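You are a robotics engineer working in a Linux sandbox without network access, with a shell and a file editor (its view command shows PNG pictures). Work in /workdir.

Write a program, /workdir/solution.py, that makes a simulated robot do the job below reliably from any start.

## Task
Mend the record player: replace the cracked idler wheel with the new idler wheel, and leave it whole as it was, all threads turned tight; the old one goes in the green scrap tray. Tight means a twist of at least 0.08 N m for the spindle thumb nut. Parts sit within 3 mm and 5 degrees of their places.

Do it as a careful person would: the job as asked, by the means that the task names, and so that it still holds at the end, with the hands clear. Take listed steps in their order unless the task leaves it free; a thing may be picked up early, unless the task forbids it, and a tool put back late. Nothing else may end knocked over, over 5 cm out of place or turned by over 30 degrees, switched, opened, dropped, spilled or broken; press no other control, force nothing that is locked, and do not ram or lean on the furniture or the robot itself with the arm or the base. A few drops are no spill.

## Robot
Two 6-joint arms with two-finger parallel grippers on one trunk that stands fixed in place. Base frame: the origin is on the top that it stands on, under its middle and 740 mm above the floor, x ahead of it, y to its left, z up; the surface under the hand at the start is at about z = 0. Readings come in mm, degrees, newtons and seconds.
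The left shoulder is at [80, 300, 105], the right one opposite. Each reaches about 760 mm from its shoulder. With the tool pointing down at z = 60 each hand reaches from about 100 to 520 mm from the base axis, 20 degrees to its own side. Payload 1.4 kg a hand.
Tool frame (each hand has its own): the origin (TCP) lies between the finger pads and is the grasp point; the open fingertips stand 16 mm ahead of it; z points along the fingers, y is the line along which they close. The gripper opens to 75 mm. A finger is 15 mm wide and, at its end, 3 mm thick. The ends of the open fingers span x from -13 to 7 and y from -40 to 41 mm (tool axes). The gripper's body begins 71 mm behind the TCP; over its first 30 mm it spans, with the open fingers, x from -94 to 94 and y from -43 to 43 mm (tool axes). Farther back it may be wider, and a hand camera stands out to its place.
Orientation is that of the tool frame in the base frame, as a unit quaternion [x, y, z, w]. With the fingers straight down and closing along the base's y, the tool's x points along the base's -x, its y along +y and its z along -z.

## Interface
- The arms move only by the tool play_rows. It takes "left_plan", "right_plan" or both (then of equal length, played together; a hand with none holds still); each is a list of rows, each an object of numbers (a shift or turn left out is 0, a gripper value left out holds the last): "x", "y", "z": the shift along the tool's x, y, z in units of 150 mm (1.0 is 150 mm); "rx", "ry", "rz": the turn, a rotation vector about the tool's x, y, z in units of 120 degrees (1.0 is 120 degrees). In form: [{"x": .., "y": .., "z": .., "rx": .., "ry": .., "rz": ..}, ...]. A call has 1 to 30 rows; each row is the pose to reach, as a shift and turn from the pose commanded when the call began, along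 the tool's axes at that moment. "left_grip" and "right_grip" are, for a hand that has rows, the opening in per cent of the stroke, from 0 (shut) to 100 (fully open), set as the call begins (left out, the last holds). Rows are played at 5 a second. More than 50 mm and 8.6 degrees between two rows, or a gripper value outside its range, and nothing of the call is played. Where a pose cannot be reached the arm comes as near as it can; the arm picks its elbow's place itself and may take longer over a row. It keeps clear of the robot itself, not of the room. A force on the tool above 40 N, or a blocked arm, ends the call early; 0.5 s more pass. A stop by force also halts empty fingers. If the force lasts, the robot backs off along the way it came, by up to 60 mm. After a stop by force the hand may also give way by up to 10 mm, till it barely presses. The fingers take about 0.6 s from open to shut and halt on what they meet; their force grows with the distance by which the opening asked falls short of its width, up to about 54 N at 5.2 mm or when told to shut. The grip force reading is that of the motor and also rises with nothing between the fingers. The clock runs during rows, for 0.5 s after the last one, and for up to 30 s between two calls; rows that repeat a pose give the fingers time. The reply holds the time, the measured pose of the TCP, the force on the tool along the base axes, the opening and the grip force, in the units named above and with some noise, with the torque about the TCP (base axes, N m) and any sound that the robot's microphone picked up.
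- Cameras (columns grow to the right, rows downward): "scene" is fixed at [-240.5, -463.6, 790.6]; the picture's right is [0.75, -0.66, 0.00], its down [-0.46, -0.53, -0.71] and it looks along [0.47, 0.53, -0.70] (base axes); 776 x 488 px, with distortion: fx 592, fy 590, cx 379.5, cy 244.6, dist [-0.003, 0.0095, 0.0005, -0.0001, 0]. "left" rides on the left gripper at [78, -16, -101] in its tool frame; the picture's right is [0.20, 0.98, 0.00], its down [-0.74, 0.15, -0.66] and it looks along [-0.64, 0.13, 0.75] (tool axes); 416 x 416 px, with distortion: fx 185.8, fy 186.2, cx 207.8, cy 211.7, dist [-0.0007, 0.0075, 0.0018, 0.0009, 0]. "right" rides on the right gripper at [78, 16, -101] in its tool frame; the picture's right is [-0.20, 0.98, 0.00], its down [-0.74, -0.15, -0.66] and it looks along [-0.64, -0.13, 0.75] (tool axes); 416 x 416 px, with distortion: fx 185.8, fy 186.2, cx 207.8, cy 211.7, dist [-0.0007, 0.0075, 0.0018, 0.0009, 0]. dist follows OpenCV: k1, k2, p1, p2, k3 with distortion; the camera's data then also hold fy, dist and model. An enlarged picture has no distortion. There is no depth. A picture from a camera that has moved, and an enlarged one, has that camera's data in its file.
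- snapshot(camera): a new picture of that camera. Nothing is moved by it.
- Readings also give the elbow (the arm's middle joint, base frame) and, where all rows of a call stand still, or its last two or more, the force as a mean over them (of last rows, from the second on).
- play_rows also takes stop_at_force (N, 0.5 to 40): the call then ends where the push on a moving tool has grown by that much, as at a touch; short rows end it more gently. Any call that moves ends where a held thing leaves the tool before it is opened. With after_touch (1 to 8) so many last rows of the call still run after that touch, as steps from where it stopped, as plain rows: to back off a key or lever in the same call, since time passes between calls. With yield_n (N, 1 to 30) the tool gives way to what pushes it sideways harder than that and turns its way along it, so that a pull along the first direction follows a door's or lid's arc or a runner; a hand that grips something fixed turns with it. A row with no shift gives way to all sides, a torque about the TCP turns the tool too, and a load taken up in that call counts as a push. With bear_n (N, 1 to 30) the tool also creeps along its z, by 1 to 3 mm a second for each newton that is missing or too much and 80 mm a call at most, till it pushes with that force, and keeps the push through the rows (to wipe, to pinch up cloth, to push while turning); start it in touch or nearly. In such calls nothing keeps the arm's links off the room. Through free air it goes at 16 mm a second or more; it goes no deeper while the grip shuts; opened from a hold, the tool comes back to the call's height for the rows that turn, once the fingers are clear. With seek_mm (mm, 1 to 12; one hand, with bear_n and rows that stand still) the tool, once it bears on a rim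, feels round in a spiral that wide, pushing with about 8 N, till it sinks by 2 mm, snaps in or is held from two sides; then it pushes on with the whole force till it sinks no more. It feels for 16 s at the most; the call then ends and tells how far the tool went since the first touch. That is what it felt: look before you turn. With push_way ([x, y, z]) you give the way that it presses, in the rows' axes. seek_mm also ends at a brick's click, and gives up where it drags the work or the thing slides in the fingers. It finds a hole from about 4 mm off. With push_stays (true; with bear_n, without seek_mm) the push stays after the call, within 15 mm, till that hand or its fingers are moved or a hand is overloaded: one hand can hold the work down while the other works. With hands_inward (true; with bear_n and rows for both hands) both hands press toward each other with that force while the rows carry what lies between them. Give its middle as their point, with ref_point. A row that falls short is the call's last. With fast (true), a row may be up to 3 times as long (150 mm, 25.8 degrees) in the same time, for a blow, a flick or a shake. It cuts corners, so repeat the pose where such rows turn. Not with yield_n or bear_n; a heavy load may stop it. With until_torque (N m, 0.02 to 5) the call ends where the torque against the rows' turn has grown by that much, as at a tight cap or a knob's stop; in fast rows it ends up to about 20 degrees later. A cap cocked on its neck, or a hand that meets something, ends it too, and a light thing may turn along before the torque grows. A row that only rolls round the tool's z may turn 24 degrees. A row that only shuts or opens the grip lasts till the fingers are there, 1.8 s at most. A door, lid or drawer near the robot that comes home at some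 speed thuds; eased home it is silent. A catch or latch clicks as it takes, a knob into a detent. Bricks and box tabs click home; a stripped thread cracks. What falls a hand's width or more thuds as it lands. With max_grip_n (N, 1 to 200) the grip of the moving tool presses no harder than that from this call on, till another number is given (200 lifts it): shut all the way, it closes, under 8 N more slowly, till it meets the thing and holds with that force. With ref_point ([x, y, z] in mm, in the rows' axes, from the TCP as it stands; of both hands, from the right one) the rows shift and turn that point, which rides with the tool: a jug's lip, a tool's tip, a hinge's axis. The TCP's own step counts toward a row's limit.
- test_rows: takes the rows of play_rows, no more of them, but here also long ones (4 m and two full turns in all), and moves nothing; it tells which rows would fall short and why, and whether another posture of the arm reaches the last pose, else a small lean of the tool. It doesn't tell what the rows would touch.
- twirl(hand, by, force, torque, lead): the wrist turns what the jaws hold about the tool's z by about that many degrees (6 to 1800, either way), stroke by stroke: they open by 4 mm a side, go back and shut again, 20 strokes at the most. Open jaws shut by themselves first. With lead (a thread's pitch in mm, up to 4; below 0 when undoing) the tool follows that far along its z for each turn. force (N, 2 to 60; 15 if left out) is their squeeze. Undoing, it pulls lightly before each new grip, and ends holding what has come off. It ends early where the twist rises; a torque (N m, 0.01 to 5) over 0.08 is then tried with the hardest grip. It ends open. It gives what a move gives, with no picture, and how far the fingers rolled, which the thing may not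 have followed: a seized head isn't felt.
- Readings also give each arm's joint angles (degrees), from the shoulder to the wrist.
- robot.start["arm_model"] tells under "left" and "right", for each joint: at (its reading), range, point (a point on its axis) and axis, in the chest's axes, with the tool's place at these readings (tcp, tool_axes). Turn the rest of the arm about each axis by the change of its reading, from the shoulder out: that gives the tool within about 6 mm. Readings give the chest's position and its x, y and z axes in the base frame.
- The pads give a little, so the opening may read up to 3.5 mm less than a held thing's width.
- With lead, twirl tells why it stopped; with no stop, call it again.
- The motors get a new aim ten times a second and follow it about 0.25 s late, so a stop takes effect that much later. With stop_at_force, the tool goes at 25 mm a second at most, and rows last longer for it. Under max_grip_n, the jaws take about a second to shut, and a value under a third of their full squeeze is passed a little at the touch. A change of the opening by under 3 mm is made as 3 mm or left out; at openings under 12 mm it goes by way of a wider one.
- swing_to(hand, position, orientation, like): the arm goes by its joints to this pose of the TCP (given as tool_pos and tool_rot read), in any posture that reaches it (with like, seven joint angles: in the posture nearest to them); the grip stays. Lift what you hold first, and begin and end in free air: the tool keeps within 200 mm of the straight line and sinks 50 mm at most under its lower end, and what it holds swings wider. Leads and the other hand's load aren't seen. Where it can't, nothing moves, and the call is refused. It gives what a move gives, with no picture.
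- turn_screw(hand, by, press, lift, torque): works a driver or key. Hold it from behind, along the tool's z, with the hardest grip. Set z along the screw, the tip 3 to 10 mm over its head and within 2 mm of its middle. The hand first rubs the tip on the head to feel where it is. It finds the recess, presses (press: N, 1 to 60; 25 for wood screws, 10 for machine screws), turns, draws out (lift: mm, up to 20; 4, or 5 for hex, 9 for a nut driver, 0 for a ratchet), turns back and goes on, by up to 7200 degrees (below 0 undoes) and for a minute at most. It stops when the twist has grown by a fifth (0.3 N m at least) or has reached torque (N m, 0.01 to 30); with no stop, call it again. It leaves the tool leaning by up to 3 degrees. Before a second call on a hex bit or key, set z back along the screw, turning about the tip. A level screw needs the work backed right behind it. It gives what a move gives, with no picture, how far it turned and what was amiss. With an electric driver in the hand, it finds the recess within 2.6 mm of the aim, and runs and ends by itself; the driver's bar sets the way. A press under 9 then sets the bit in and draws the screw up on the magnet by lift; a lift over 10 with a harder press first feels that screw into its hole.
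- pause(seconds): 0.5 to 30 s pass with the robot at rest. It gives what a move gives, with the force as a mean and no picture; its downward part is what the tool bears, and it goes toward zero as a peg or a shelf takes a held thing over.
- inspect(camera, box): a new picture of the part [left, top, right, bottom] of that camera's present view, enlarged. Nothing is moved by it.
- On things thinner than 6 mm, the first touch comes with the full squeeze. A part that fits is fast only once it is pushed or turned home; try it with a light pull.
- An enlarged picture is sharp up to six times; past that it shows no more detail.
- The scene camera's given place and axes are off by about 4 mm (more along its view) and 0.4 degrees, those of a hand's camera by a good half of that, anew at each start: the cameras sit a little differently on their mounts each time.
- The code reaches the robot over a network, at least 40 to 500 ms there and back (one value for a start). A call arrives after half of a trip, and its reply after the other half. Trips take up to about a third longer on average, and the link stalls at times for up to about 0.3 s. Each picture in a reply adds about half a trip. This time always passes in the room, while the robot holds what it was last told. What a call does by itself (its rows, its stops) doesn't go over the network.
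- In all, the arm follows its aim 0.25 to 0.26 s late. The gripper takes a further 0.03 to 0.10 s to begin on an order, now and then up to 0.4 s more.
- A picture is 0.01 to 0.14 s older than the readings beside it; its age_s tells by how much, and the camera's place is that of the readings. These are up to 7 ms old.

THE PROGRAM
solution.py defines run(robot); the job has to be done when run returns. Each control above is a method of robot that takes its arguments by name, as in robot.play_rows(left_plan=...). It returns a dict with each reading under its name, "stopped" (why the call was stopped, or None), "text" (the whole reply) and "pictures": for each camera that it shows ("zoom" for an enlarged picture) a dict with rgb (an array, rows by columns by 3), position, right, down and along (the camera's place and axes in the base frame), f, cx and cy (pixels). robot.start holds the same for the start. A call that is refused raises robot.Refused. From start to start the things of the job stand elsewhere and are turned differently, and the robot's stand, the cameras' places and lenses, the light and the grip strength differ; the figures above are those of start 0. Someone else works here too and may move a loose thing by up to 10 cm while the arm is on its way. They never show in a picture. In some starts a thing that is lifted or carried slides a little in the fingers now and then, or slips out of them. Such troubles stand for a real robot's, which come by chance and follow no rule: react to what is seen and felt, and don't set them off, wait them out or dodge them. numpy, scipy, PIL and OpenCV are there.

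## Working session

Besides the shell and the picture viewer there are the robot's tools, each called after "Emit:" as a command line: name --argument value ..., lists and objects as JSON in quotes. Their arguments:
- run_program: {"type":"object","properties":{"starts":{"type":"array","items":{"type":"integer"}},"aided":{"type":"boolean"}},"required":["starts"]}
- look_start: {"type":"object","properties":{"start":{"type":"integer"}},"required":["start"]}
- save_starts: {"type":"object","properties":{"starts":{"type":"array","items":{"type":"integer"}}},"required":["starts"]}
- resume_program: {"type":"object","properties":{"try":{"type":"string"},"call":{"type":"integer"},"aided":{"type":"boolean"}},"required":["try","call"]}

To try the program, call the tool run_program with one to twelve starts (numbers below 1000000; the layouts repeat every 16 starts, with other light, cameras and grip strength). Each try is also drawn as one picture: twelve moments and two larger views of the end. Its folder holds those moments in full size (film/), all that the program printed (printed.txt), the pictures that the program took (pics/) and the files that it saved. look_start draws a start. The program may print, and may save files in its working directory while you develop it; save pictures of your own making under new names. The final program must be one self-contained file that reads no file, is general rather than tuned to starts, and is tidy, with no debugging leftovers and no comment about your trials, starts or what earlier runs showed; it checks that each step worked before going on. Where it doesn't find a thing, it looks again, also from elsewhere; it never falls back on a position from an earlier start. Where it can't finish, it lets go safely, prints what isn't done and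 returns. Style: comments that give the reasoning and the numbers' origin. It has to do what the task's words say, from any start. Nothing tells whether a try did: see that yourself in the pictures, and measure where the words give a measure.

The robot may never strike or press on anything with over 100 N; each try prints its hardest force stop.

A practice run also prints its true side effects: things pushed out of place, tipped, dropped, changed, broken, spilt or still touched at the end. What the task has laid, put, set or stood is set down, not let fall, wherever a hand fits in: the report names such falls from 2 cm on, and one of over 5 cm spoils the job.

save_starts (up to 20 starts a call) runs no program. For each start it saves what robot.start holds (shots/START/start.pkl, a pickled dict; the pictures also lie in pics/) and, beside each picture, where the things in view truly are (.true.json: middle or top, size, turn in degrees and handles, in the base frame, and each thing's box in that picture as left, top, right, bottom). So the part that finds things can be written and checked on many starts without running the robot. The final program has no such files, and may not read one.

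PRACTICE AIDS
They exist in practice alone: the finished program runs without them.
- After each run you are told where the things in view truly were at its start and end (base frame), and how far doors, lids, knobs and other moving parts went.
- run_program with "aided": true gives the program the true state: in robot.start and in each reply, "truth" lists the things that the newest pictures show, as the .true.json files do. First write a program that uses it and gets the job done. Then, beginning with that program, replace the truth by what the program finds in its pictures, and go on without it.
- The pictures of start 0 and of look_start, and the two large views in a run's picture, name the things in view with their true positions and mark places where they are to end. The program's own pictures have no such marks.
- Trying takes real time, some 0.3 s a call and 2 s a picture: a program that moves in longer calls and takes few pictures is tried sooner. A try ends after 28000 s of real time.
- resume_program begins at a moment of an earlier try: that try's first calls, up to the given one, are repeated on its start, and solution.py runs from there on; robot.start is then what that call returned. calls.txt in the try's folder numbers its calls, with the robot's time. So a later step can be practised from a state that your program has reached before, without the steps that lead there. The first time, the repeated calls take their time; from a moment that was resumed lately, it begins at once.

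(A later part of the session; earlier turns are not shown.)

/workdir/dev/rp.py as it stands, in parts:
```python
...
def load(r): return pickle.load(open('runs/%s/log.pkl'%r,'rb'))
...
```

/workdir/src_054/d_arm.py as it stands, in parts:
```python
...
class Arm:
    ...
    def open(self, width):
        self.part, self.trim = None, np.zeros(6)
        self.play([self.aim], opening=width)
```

```bash
cd /workdir; cat dev/wrap.py; echo ------; cat dev/x16.py; echo -----; python3 - <<'E'
import json,glob,numpy as np
for s in (160,162,151):
    print('==',s)
    out=[]
    for f in sorted(glob.glob(f'runs/055_start{s}/pics/*_zoom.json')):
        d=json.load(open(f))
        p=np.array(d['position']); a=np.array(d['along']); r=np.array(d['right'])
        out.append('%s:(%d,%d,%d)%d'%(f.split('/')[-1][:3],*p,np.degrees(np.arctan2(r[1],r[0]))))
    if s==160: print(' '.join(out))
print(d.keys())
E
```

```text
# ---------------------------------------------------------------- development wrapper
import pickle, traceback, copy
np.set_printoptions(precision=2, suppress=True, linewidth=250)
_D = dict(n=0, t=0, calls=[], fits=[], f=None)
def LOG(*a, pic=None, **k):
    if _D['f'] is None: _D['f'] = open('log.txt', 'w')
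    print('%d %.0fs' % (_D['n'], _D['t']), *a, file=_D['f'], flush=True)
    if pic is not None: _D['fits'].append(dict(call=_D['n'], tag=a[0].strip(), **k))
def _state(job):
    return dict(arms={s: {k: (v.name if k == 'part' and v else v) for k, v in a.__dict__.items() if k not in ('robot', 'lens')} for s, a in job.arms.items()},
                things={t.name: {k: v for k, v in t.__dict__.items() if k not in ('outline', 'solids', 'marks') and k in ('pose', 'mounted', 'pin', 'may_have_tumbled')} for t in (job.player, job.tray, *job.parts)},
                job={k: v for k, v in job.__dict__.items() if isinstance(v, (int, float, bool, np.ndarray))})
def CHECKPOINT(job, tag):
    LOG('=== CHECKPOINT', tag)
    _D.setdefault('cp', {})[_D['n']] = (tag, copy.deepcopy(_state(job)))
class _Robot:
    def __init__(s, r, start): s.r = r; s.start = start; s.Refused = r.Refused
    def __getattr__(s, name):
        def call(**k):
            o = getattr(s.r, name)(**k); _D['n'] += 1; _D['t'] = o.get('time_s', _D['t']); _D['calls'].append((name, k, o))
            odd = [l for l in o['text'].split('\n') if l.strip() and not l.startswith(('left_', 'right_', 'chest', 'time_s', 'left joints', 'right joints'))] if name not in ('inspect', 'test_rows') else []
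            if odd: LOG('!!', name, odd)
            return o
        return call
_run = run
def run(robot):
    try:
        if RESUME is None:
            _D['calls'].append(('start', {}, robot.start)); _run(_Robot(robot, robot.start))
        else:
            old = pickle.load(open('/workdir/runs/%s/log.pkl' % RESUME[0], 'rb')); n = RESUME[1]
            _D['n'] = n; _D['calls'] = old['calls'][:n + 1]; _D['cp'] = {k: v for k, v in old['cp'].items() if k <= n}
            job = Job(_Robot(robot, old['calls'][0][2])); tag, st = old['cp'][n]
            things = {t.name: t for t in (job.player, job.tray, *job.parts)}
            for k, v in st['things'].items(): things[k].__dict__.update({a.replace('seated', 'mounted'): b for a, b in v.items()})
            for k, v in st['arms'].items(): job.arms[k].__dict__.update(v); job.arms[k].part = things.get(v['part'])
            job.__dict__.update(st['job'])
            EXPERIMENT(job, tag)
    except Exception:
        LOG(traceback.format_exc()); print(traceback.format_exc()[-200:])
    finally:
        pickle.dump({k: v for k, v in _D.items() if k != 'f'}, open('log.pkl', 'wb'))
FIRST=[0]
def EXPERIMENT(job, tag): FIRST[0]=tag; job.mend()
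------
def EXPERIMENT(job,tag):
    r=job.robot.pause(seconds=0.5)
    for arm in job.arms.values():
        arm.take(r); arm.swing(arm.joints)
    FIRST[0]=tag; job.mend()
-----
== 160
003:(181,281,253)101 006:(182,-281,252)77 007:(-21,-250,993)-38 011:(191,150,256)57 014:(194,56,261)127 017:(272,185,253)-13 022:(188,-17,233)140 025:(140,74,241)89 027:(262,-19,234)-169 032:(321,161,242)-42 035:(324,162,217)-43 036:(324,162,217)-43 043:(326,161,216)-43 044:(326,161,216)-43 050:(326,162,219)-42 051:(326,162,219)-42 058:(325,162,218)-42 059:(325,162,218)-42 065:(325,162,218)-42 066:(325,162,218)-42 073:(325,161,218)-42 074:(325,161,218)-42 080:(325,160,219)-43 081:(325,160,219)-43 088:(325,160,220)-43 089:(325,160,219)-43 097:(324,159,220)-43 099:(325,159,220)-43 107:(324,160,220)-43 108:(324,160,220)-43 116:(326,161,222)-43 117:(326,161,222)-43 126:(327,150,143)176 135:(192,155,232)56 136:(192,155,232)56 138:(192,156,214)56 139:(192,156,214)56 141:(192,157,201)56 142:(193,157,201)56 144:(193,154,202)56 145:(193,154,202)56 147:(193,154,202)56 148:(193,154,202)56 153:(158,295,156)108 162:(188,142,221)26 163:(189,142,221)26 165:(192,142,203)26 166:(192,142,203)26 168:(194,141,192)26 169:(194,141,191)26 172:(195,141,191)26 173:(195,141,191)26 177:(158,105,200)118 178:(158,105,200)118 186:(-21,-250,993)-38 189:(195,-186,248)114 190:(195,-186,248)114 194:(150,-3,194)139 195:(150,-3,193)139 197:(154,-3,181)138 198:(154,-3,181)138 200:(153,-1,169)138 201:(153,-1,169)138 203:(151,0,167)138 204:(151,0,166)138 206:(152,0,164)138 207:(152,0,164)138 209:(155,-1,167)138 210:(156,-1,167)138 213:(155,-1,167)138 214:(155,-1,167)138 218:(155,-168,145)84 219:(156,-168,145)84 226:(156,-167,139)84 227:(-21,-250,993)-38 230:(116,-205,251)132 231:(116,-205,250)132 265:(70,-193,159)73 267:(69,-193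,143)73 269:(68,-191,133)73 271:(70,-190,133)73 273:(70,-190,132)73 277:(85,-135,147)92 286:(95,-200,249)143 287:(95,-201,249)143 293:(57,-177,133)113 295:(57,-174,118)113 298:(57,-172,107)113 300:(57,-173,108)113 302:(57,-173,107)113 306:(148,-6,201)139 307:(148,-5,201)139 309:(152,-6,187)139 310:(152,-6,187)139 312:(154,-3,189)138 313:(154,-3,189)138 316:(154,-3,175)138 317:(154,-3,175)138 322:(153,-1,183)139 323:(153,-1,183)139 327:(164,186,257)56 328:(164,186,257)56 331:(162,188,210)58 332:(162,187,210)58 335:(165,185,193)57 336:(165,185,193)57 338:(165,185,180)57 339:(165,185,180)57 341:(166,185,180)57 342:(166,185,180)57 346:(191,142,213)26 347:(192,142,213)26 349:(195,141,204)26 350:(195,141,204)26 352:(194,140,192)26 353:(193,140,192)26 359:(192,143,205)26 360:(192,143,205)26 363:(166,299,258)107 364:(166,299,258)107 369:(159,283,171)118 371:(163,279,152)117 373:(163,277,140)117 375:(163,278,141)118 377:(163,278,141)118 382:(191,154,256)56 383:(191,154,255)56 385:(193,154,247)56 386:(193,154,247)56 388:(195,155,245)56 389:(195,155,245)56 391:(194,153,246)56 392:(194,153,246)56 394:(194,153,235)56 395:(194,153,235)56 400:(192,155,215)56 401:(192,155,215)56 404:(255,236,257)86 405:(255,236,257)86 406:(255,236,257)86 407:(255,236,257)86 411:(307,154,154)166 413:(310,152,138)166 415:(312,151,126)166 417:(313,150,126)166 425:(255,235,257)86 426:(255,235,257)86 427:(255,235,257)86 428:(255,235,257)86 429:(255,235,257)86 433:(259,261,80)72 435:(266,259,63)72 437:(266,258,53)72 439:(267,257,52)72 443:(302,289,182)174 452:(202,270,257)94 453:(202,271,256)94 454:(202,271,256)94 455:(202,271,256)94 456:(202,271,256)94 457:(202,271,256)94 460:(272,198,153)175 462:(273,198,136)174 464:(275,197,123)175 466:(276,197,124)175 468:(276,196,124)175 473:(300,279,175)174 481:(200,270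,256)94 482:(200,271,256)94 483:(200,270,256)94 484:(200,270,256)94 485:(200,270,256)94 486:(200,270,256)94 487:(200,270,256)94 488:(200,270,256)94 489:(200,270,256)94 490:(200,270,256)94 491:(200,270,256)94 492:(200,270,256)94 493:(200,270,256)94 494:(200,270,256)94 495:(200,270,256)94 496:(200,270,256)94 497:(200,270,256)94 500:(199,276,151)96 503:(203,276,135)96 505:(204,275,123)96 507:(204,274,122)96 510:(233,30,267)156 511:(234,30,266)157 512:(234,30,266)157 513:(234,30,266)157 515:(232,26,238)156 516:(232,26,238)156 518:(232,25,240)156 519:(232,25,240)156 521:(234,26,234)157 522:(234,26,234)157 529:(233,27,234)156 530:(233,27,234)156 536:(234,26,236)156 537:(234,26,236)156 539:(237,27,233)157 540:(237,27,233)157 546:(236,27,233)157 547:(237,27,233)157 554:(236,27,232)157 555:(236,26,232)157 561:(234,26,234)156 562:(234,26,234)156 568:(235,24,232)156 569:(235,24,232)156 576:(233,26,232)156 577:(233,26,232)156 583:(234,25,231)156 584:(234,26,230)156 590:(235,26,230)156 591:(235,26,230)156 608:(234,26,230)156 609:(234,26,230)156 625:(236,27,229)156 626:(236,27,229)156 633:(219,36,247)142 634:(219,36,247)142
== 162
== 151
dict_keys(['position', 'right', 'down', 'along', 'f', 'cx', 'cy', 'age_s'])
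```

View /workdir/runs/055_start160/film.png

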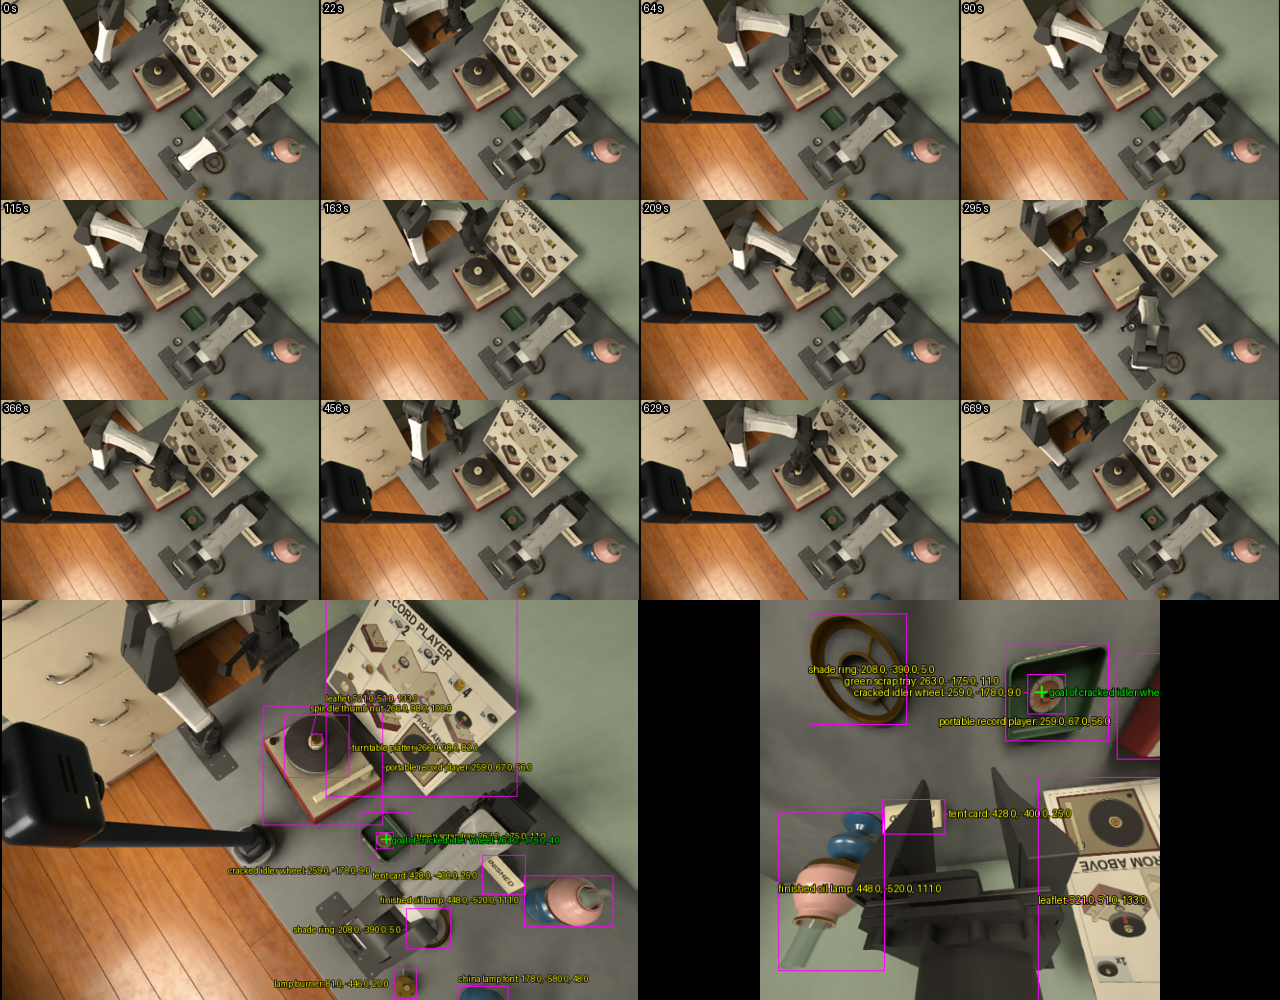

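```bash
cd /workdir; cp solution.py solution_055.py; cp -r src src_055; tail -22 runs/055_start160/calls.txt; echo; tail -14 runs/055_start156/calls.txt; sed -n 480,800p solution.py
```

```text
565 646.4 s play_rows
566 647.3 s play_rows
567 648.2 s play_rows
568 649.0 s play_rows
569 650.0 s play_rows
570 650.8 s play_rows
571 651.6 s play_rows
572 652.9 s play_rows
573 653.7 s play_rows
574 654.8 s play_rows
575 657.6 s play_rows
576 658.8 s play_rows
577 658.9 s inspect
578 659.3 s inspect
579 661.4 s play_rows
580 662.4 s play_rows
581 663.4 s play_rows
582 664.4 s play_rows
583 665.7 s play_rows
584 665.8 s inspect
585 666.1 s inspect
586 669.1 s play_rows

481 635.8 s play_rows
482 637.0 s play_rows
483 639.9 s play_rows
484 641.3 s play_rows
485 641.5 s inspect
486 642.1 s inspect
487 643.9 s play_rows
488 645.1 s play_rows
489 646.2 s play_rows
490 647.6 s play_rows
491 648.9 s play_rows
492 649.2 s inspect
493 649.8 s inspect
494 653.0 s play_rows
    return -6 - 0.87 * (FINGERTIP - z), np.interp(-z, (-FINGERTIP, 12, 30, 71), (3, 8, 15, 30))


def hand_solids(width):
    fingers = [Solid([(x, side * (width / 2 + y), z) for z in (FINGERTIP, -71) for least, thick in [finger_section(z)]
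                      for x in (least, 7.5) for y in (0, thick)]) for side in (-1, 1)]
    return fingers + [Solid.box((-94, 8), (-52, 52), (-150, -58))]


def hand_points(width):
    """Points all over fingers, body, camera and wrist, close enough for the spindle not to slip between."""
    points = [(x, y, z) for x in np.linspace(-94, 104, 12) for y in np.linspace(-43, 43, 5)
              for z in (np.interp(x, (-94, 14, 32), (-58, -71, -82)), -125)]
    for z in (-150, -190, -230):  # the hand rolls about x = -44; the wrist stands out to any side of that
        points += list(ring(72, z, range(0, 360, 20), (-44, 0)))
    for z in np.linspace(FINGERTIP, -71, 16):
        least, thick = finger_section(z)
        points += [(x, side * (width / 2 + y), z) for side in (-1, 1) for y in (0, thick)
                   for x in np.linspace(least, 7, int((7 - least) / 7) + 2)]
    return np.array(points)


def hand_frame(yaw, lean):
    """Fingers down, leaning toward `yaw`, which is also the way that the camera looks."""
    return frame(yaw=yaw) @ twist([0, 0, 0, 0, 180 - lean, 0])


def lean_of(hold):
    """The hand's lean at which a part that is held like this is upright."""
    return bearing(-hold[[2, 0], 2])


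def raised(pose, by):
    return frame(z=by) @ pose


class Arm:
    """One arm, driven joint by joint, since friction and the readings' errors sit in the joints.

    joints are the readings, aim the command, and offset what the camera says that the readings
    lack.  The poses that it takes and gives are true ones, as far as that is known."""

    def __init__(self, robot, side):
        self.robot, self.side = robot, side
        model, chest = robot.start["arm_model"][side], np.array(robot.start["chest position"]).round()
        self.zero, self.range = np.array(model["at"])[JOINTS], np.array(model["range"])[JOINTS]
        self.axes = np.array(model["axis"])[JOINTS]
        self.axes /= norm(self.axes, axis=1, keepdims=True)
        self.pivots = np.array(model["point"])[JOINTS] + chest
        self.tool = from_axes(model["tool_axes"], model["tcp"] + chest)
        self.home = frame(260, self.pivots[0, 1], 150) @ hand_frame(0, 0)
        self.offset = self.surveyed = self.trim = np.zeros(6)
        self.part = self.hold = None  # what it holds, and that part's pose in the tool's frame
        self.heard = ""
        self.take(robot.start)
        self.aim = self.joints
        self.lens = Picture(robot.start["pictures"][side])
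        self.mount = inv(self.lens.pose) @ self.forward(self.joints)[0]  # the tool, seen from the camera

    # ---- kinematics

    def forward(self, joints):
        """The tool's pose, and its shift and turn for a degree of each joint."""
        pose, axes, pivots = np.eye(4), [], []
        turns = Rotation.from_rotvec(self.axes * (joints - self.zero)[:, None], degrees=True).as_matrix()
        for axis, pivot, turn in zip(self.axes, self.pivots, turns):
            axes.append(pose[:3, :3] @ axis)
            pivots.append(apply(pose, pivot))
            pose = pose @ np.block([[turn, (pivot - turn @ pivot)[:, None]], [np.zeros(3), 1]])
        pose = pose @ self.tool
        return pose, np.vstack([np.radians(np.cross(axes, pose[:3, 3] - pivots)).T, np.transpose(axes)])

    @staticmethod
    def gap(pose, goal):
        """Shift and turn from a pose to a goal, along the base's axes."""
        return np.r_[goal[:3, 3] - pose[:3, 3], untwist(goal @ inv(pose))[3:]]

    def solve(self, goal, joints, limited=True):
        """The readings that give this pose.  Where a joint runs out, the hand leans instead."""
        low, high = self.range[:, 0] + 1, self.range[:, 1] - 1
        for _ in range(30):
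            pose, jacobian = self.forward(joints + self.offset)
            gap = self.gap(pose, goal)
            step = np.linalg.solve(jacobian.T @ jacobian + 1e-4 * np.eye(6), jacobian.T @ gap)
            stuck = limited & (((joints >= high) & (step > 0)) | ((joints <= low) & (step < 0)))
            if stuck.any():
                jacobian = jacobian * ~stuck
                step = np.linalg.solve(jacobian.T @ jacobian + 1e-4 * np.eye(6), jacobian.T @ gap)
            joints = joints + step * min(1, 15 / max(abs(step).max(), 1e-9))
            joints = joints.clip(low, high) if limited else joints
            if abs(step).max() < 1e-3:
                break
        return joints

    def reaches(self, goal):
        usual = self.zero + [self.outward(goal) * self.axes[0, 2], 0, 0, 0, 0, 0]
        gap = self.gap(self.forward(self.solve(goal, usual) + self.offset)[0], goal)
        return norm(gap[:3]) < 2 and norm(gap[3:]) < 3

    def nearby(self, places):
        """Those of these places that are at most a hand's length beyond its reach."""
        return places[norm((places - self.pivots[0])[:, :2], axis=1) < 560]

    def outward(self, pose):
        """The bearing of a place from the arm's foot: the yaw at which the wrist is not rolled."""
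        return bearing(pose[:3, 3] - self.pivots[0])

    def swung(self, pose, limit):
        """The pose, swung round the arm's foot until its bearing is within the limit."""
        foot, outward = frame(*self.pivots[0, :2]), self.outward(pose)
        return foot @ frame(yaw=np.clip(outward, -limit, limit) - outward) @ inv(foot) @ pose

    def radius(self, pose):
        return norm((pose[:3, 3] - self.pivots[0])[:2])

    def stood_off(self, pose):
        """Near the foot the upper arm hangs over the camera, so the hand comes and goes on a slant from here."""
        out = max(160 - self.radius(pose), 0)
        return frame(*ring(out, out / 2, [self.outward(pose)])[0]) @ pose

    def roll(self, pose):
        return wrap(bearing(pose[:3, 1]) - 90 - self.outward(pose))

    @property
    def pose(self):
        return self.forward(self.joints + self.offset)[0]

    @property
    def view(self):
        """Takes base points to the camera's frame."""
        return self.mount @ inv(self.pose)

    def is_really_at(self, pose):
        self.offset = self.offset + self.solve(pose, self.joints, limited=False) - self.joints

    # ---- readings

    def take(self, reply):
        self.reply, self.width = reply, reply[self.side + "_gripper_width"]
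        self.heard += reply.get("heard") or ""
        # The angles are rounded to 0.1 degrees; the tool's pose, read with them, fills that in.
        joints = np.array(reply[self.side + "_joint angles"])[JOINTS]
        read = from_axes(Rotation.from_quat(reply[self.side + "_tool_rot"]).as_matrix().T,
                         reply[self.side + "_tool_pos"])
        pose, jacobian = self.forward(joints)
        noise = np.array([0.15] * 3 + [0.05] * 3)
        self.joints = joints + np.linalg.lstsq(np.vstack([jacobian / noise[:, None], np.eye(6) / 0.035]),
                                               np.r_[self.gap(pose, read) / noise, np.zeros(6)], rcond=None)[0]

    def picture(self, around=None, radius=0):
        """The camera's whole view, or enlarged to `radius` mm round a point of the base frame."""
        box = np.r_[0, 0, self.lens.size]
        if around is not None:
            point = apply(self.view, around)
            half = np.clip(radius * self.lens.focal[0] / max(point[2], 50), self.lens.size[0] / 12, 150)
            middle = self.lens.pixels(point).clip(half, self.lens.size - half)
            box = np.r_[middle - half, middle + half]
        return Picture(self.robot.inspect(camera=self.side, box=box.tolist())["pictures"]["zoom"])

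    def calibrate(self):
        """The camera sits a few mm off its given place; the open fingers show where it really is."""
        picture = self.picture(apply(self.pose, (-4, 0, -4)), 66)
        mount, share = fit(picture, self.mount, lambda eye: finger_outline(self.width), [],
                           (3, 3, 3, 0.3, 0.3, 0.3), (20, 14, 10, 6, 4, 3, 3))
        if share > 0.6:
            self.mount = mount
        return share > 0.6

    # ---- motion

    def swing(self, aim):
        """An absolute move, which also makes the command known."""
        self.aim, goal = aim, self.forward(aim)[0]
        self.take(self.robot.swing_to(hand=self.side, position=goal[:3, 3].tolist(),
                                      orientation=Rotation.from_matrix(goal[:3, :3]).as_quat().tolist(),
                                      like=np.insert(aim, 2, 0).tolist()))

    def within_range(self, aims):
        return np.clip(aims, self.range[:, 0] + 0.1, self.range[:, 1] - 0.1)

    def plan(self, aims):
        """The robot's rows for these commands."""
        begin, turn, rows = inv(self.forward(self.aim)[0]), np.zeros(3), []
        for aim in aims:
            shift, short_way = untwist(begin @ self.forward(aim)[0]).reshape(2, 3)
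            # Past half a turn the rotation vector has to go on growing, and not flip over.
            turn = short_way * (1 - 360 / norm(short_way)) if norm(short_way - turn) > 180 else short_way
            rows.append(dict(zip(("x", "y", "z", "rx", "ry", "rz"), np.r_[shift / 150, turn / 120].tolist())))
        return {self.side + "_plan": rows}

    def gets_through(self, poses, margin):
        """Asks the robot whether this path is clear of its body, with a margin at the last two poses."""
        toward = [bearing(centre - poses[-1][:3, 3]) for centre in (self.pivots[0], 0)]  # own foot, trunk
        probes = [frame(*shift) @ pose for pose in poses[-2:] for shift in ring(margin, -4, toward)]
        aims = self.aims_through(poses + probes, step=60, turn=30)
        aims = aims[:-6][::len(aims) // 24 + 1] + aims[-6:]
        return "fall short" not in self.robot.test_rows(**self.plan(self.within_range(aims)))["text"]

    def play(self, aims, opening=None, **options):
        """Commands these joint angles, a row each.  Returns why it stopped early, if it did."""
        longest = np.array([45, 8.4]) * (3 if options.get("fast") else 1)
        rows, last = [], self.aim
        for aim in self.within_range(aims):
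            step = self.gap(self.forward(last)[0], self.forward(aim)[0])
            count = int(max(norm(step.reshape(2, 3), axis=1) / longest)) + 1
            rows += list(np.linspace(last, aim, count + 1)[1:])
            last = aim
        if opening is not None:
            options[self.side + "_grip"] = float(np.clip(100 * opening / STROKE, 0, 100))
        for first in range(0, len(rows), 30):
            chunk = rows[first:first + 30]
            self.take(self.robot.play_rows(**self.plan(chunk), **options))
            stopped = self.reply["stopped"]
            short = "out of reach" in self.reply["text"]
            self.aim = self.joints if stopped or short else chunk[-1]  # a stop sets the command to the reading
            if short:
                raise Setback("the arm's own body is in its way")
            if self.part and self.width < self.part.width - 5:
                part, self.part, self.trim = self.part, None, np.zeros(6)
                part.pose = frame(*(self.pose @ self.hold)[:3, 3])
                raise Setback(f"the {part.name} slipped out of the fingers")
            if stopped:
                return stopped
        return None

    def between(self, start, end, step, turn=7):
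        """Poses from one to another.  The way curves round the arm's foot, and so keeps off it."""
        foot = self.pivots[0] * [1, 1, 0]
        ends = np.array([[self.radius(pose), self.outward(pose), pose[2, 3], self.roll(pose)] for pose in (start, end)])

        def upright(radius, outward, z, roll):
            return frame(*foot, outward) @ frame(radius, 0, z, roll)

        first = inv(upright(*ends[0])) @ start
        lean = untwist(inv(first) @ inv(upright(*ends[1])) @ end)
        change = ends[1] - ends[0]
        count = int(max(norm(end[:3, 3] - start[:3, 3]) / step, abs(change[1] + change[3]) / turn, norm(lean) / 5)) + 1
        return [upright(*(ends[0] + t * change)) @ first @ twist(t * lean) for t in np.arange(1, count + 1) / count]

    def aims_through(self, poses, step=25, turn=7):
        """Commands for a path.  Each joint is told more by what friction will take from it."""
        wanted = resting = self.joints
        ahead, start, aims = (self.aim - self.joints - self.trim - BIAS).clip(-FRICTION, FRICTION), self.pose, []
        for end in poses:
            for pose in self.between(start, end, step, turn):
                wanted = self.solve(pose, wanted)
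                moves = np.abs(wanted - resting) > 0.08
                ahead = np.where(moves, FRICTION * np.sign(wanted - resting), ahead)
                resting = np.where(moves, wanted, resting)
                aims.append(wanted + ahead + BIAS + self.trim)
            start = end
        return aims

    def move(self, *poses, step=25, **options):
        aims = self.aims_through(poses, step)
        stopped = self.play(aims + aims[-1:], **options)  # the repeated row lets it come to rest
        if stopped:
            raise Setback(stopped)

    def approach(self, goal):
        """Comes down on the goal from just above it, and learns how the load makes the arm sag.

        A small correction sticks and then jumps; a fresh run from above ends within about 0.7 mm."""
        above = [raised(goal, 8)] if self.pose[2, 3] < goal[2, 3] + 6 else []
        self.move(*above, goal, step=5)
        self.trim = (self.trim + 0.4 * (self.solve(goal, self.joints) - self.joints)).clip(-1.5, 1.5)

    def relax(self):
        """Takes out the force with which the hand presses."""
        self.play([self.joints + BIAS + self.trim] * 2)

    def recover(self):
        """Like relax, but after a stop that has left the command known only roughly."""
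        try:
            self.swing(self.within_range(self.joints + BIAS + self.trim))
        except self.robot.Refused:  # too near its own body for that; rows still get it away
            self.aim = self.joints

    def shut(self, force):
        self.play([self.aim], opening=0, max_grip_n=force)

    def open(self, width):
        self.part, self.trim = None, np.zeros(6)
        self.play([self.aim], opening=width)


# ------------------------------------------------------------- what is where on the bench

GOOD_FIT = 0.6  # a right fit meets 80 to 100 % of the edges in view, a wrong one under half
FREE_FIT = 0.75  # a fit that is left free can meet more by catching on a parallel edge
SLANT_GAIN = 0.17  # so much better fits even a small part that lies flat, once it is free to slant
LOOK_HEIGHT = 155  # of the TCP: the fingers clear the player, and the wrist is still upright
# Places to look from when a thing is not where it was, for each hand.
TOURS = {"left": [(240, 90), (250, 230), (270, 330), (160, 130), (330, 40), (200, -20), (380, 220)],
         "right": [(160, -170), (260, -170), (90, -120), (210, -30), (220, 60), (330, -100), (270, -290)]}
FLAT = [np.eye(4)]
ASLANT = [twist([0, 0, 0, *turn]) for tilt in (15, 30, 45) for turn in ring(tilt, 0, range(0, 360, 30))]


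class Bench:
    """Keeps track of the player, its parts and the tray, and looks for them."""

    def __init__(self, robot):
        self.robot = robot
        self.arms = {side: Arm(robot, side) for side in ("left", "right")}
        self.nut, self.platter, self.clip, self.old_wheel, self.new_wheel = self.parts = make_parts()
        self.player = Thing("record player", 190, self.player_outline,
                            border(DECK_X, DECK_Y, DECK_Z, LIGHT, 12), 5, PLAYER_SOLIDS)
        self.player.pose = frame(x=2000)  # in nobody's way until it is found
        self.player_seen = self.player_missed = False
        for part in self.parts[:4]:
            part.pose, part.mounted = self.on_pin(part, part.seat), True
        self.spindle = Thing("spindle", 8, spindle_outline, [arc(3, 0, -YELLOW, 12)], 1.5, [])
        a, b = TRAY_HALF
        walls = [Solid.box((x - 1, x + 1), (1 - b, b - 1), (1, TRAY_TOP - 1)) for x in (2 - a, a - 2)] + \
                [Solid.box((1 - a, a - 1), (y - 1, y + 1), (1, TRAY_TOP - 1)) for y in (2 - b, b - 2)]
        self.tray = Thing("scrap tray", 66, tray_outline, border((-a, a), (-b, b), 15, GREEN, 10), 9, walls)
        self.tray.freedom = (10, 10, 3, 0.1, 0.1, 10)  # its rim alone tells no slope

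    # ---- the model
```

```bash
cd /workdir; cat > solution.py <<'E'
def run(robot):
    for k in range(2):
        r = robot.twirl(hand="left", by=120, force=40, torque=0.1, lead=1.0)
        print([l for l in r["text"].split("\n") if l.strip() and not l.startswith(("left_", "right_", "chest", "time_s"))], r["left_wrist_torque"])
    robot.play_rows(left_plan=[{"z": -0.1}, {"z": -0.25}, {"z": -0.25}], left_grip=70)
    robot.snapshot(camera="left")
E
```

```text
(no output)
```

Emit:
resume_program --try "055_start160" --call 581

```text
start 160: the program ran to its end; ended at 713 s after 4 calls; force stops 0; side effects: none; picture: runs/056_start160/film.png
truly, at the start (base frame, mm): portable record player middle [259.0, 67.0, 56.0], turned -96.0 degrees; new idler wheel middle [135.0, -215.0, 5.0], turned -92.0 degrees; turntable platter middle [266.0, 98.0, 82.0], turned -96.0 degrees; spindle thumb nut middle [266.0, 98.0, 108.0], turned -96.0 degrees; scrap top [263.0, -175.0, 4.0], turned -90.0 degrees; tent card middle [428.0, -400.0, 25.0], turned -90.0 degrees; green scrap tray middle [263.0, -175.0, 11.0], turned -90.0 degrees; finished oil lamp middle [448.0, -520.0, 111.0], turned -120.0 degrees; shade ring middle [208.0, -390.0, 5.0], turned -70.0 degrees; leaflet middle [521.0, 51.0, 133.0], turned -92.0 degrees; china lamp font middle [178.0, -580.0, 48.0], turned -90.0 degrees; lamp burner middle [81.0, -446.0, 20.0], turned 50.0 degrees
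truly, at the end (base frame, mm): portable record player middle [259.0, 67.0, 56.0], turned -96.0 degrees; turntable platter middle [266.0, 98.0, 82.0], turned -112.0 degrees; spindle thumb nut middle [266.0, 98.0, 108.0], turned 112.0 degrees; cracked idler wheel middle [259.0, -178.0, 9.0], turned -151.0 degrees; scrap top [263.0, -175.0, 4.0], turned -90.0 degrees; green scrap tray middle [263.0, -175.0, 11.0], turned -90.0 degrees; shade ring middle [208.0, -390.0, 5.0], turned -70.0 degrees; tent card middle [428.0, -400.0, 25.0], turned -90.0 degrees; leaflet middle [521.0, 51.0, 133.0], turned -92.0 degrees; lamp burner middle [81.0, -446.0, 20.0], turned 50.0 degrees; finished oil lamp middle [448.0, -520.0, 111.0], turned -120.0 degrees; china lamp font middle [178.0, -580.0, 48.0], turned -90.0 degrees
['fingers rolled: 0.0', 'strokes: 2', 'stopped: the twist at the wrist rose to the torque asked for'] [0.0, -0.01, -0.04]
['fingers rolled: 3.0', 'strokes: 2', 'stopped: the twist at the wrist rose to the torque asked for'] [-0.04, -0.01, -0.05]
```

Emit:
resume_program --try "055_start156" --call 489

```text
start 156: the program ran to its end; ended at 695 s after 4 calls; force stops 0; side effects: none; picture: runs/057_start156/film.png
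truly, at the start (base frame, mm): portable record player middle [293.0, 57.0, 56.0], turned -90.0 degrees; new idler wheel middle [129.0, -124.0, 5.0], turned -94.0 degrees; turntable platter middle [297.0, 89.0, 82.0], turned -90.0 degrees; spindle thumb nut middle [297.0, 89.0, 108.0], turned -90.0 degrees; scrap top [263.0, -175.0, 4.0], turned -90.0 degrees; tent card middle [428.0, -400.0, 25.0], turned -90.0 degrees; green scrap tray middle [263.0, -175.0, 11.0], turned -90.0 degrees; finished oil lamp middle [448.0, -520.0, 111.0], turned -120.0 degrees; shade ring middle [208.0, -390.0, 5.0], turned -70.0 degrees; leaflet middle [537.0, 85.0, 133.0], turned -91.0 degrees
truly, at the end (base frame, mm): portable record player middle [293.0, 57.0, 56.0], turned -90.0 degrees; turntable platter middle [297.0, 89.0, 82.0], turned 146.0 degrees; spindle thumb nut middle [297.0, 89.0, 108.0], turned -15.0 degrees; cracked idler wheel middle [255.0, -178.0, 9.0], turned -140.0 degrees; scrap top [263.0, -175.0, 4.0], turned -90.0 degrees; shade ring middle [208.0, -390.0, 5.0], turned -70.0 degrees; green scrap tray middle [263.0, -175.0, 11.0], turned -90.0 degrees; tent card middle [428.0, -400.0, 25.0], turned -90.0 degrees; leaflet middle [537.0, 85.0, 133.0], turned -91.0 degrees; lamp burner middle [81.0, -446.0, 20.0], turned 50.0 degrees; finished oil lamp middle [448.0, -520.0, 111.0], turned -120.0 degrees; china lamp font middle [178.0, -580.0, 48.0], turned -90.0 degrees
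['fingers rolled: 120.0', 'strokes: 3'] [-0.04, 0.04, 0.03]
['fingers rolled: 0.0', 'strokes: 2', 'stopped: the twist at the wrist rose to the torque asked for'] [0.0, 0.0, 0.01]
```

```bash
cd /workdir; cp solution_055.py solution.py
```

```text
(no output)
```

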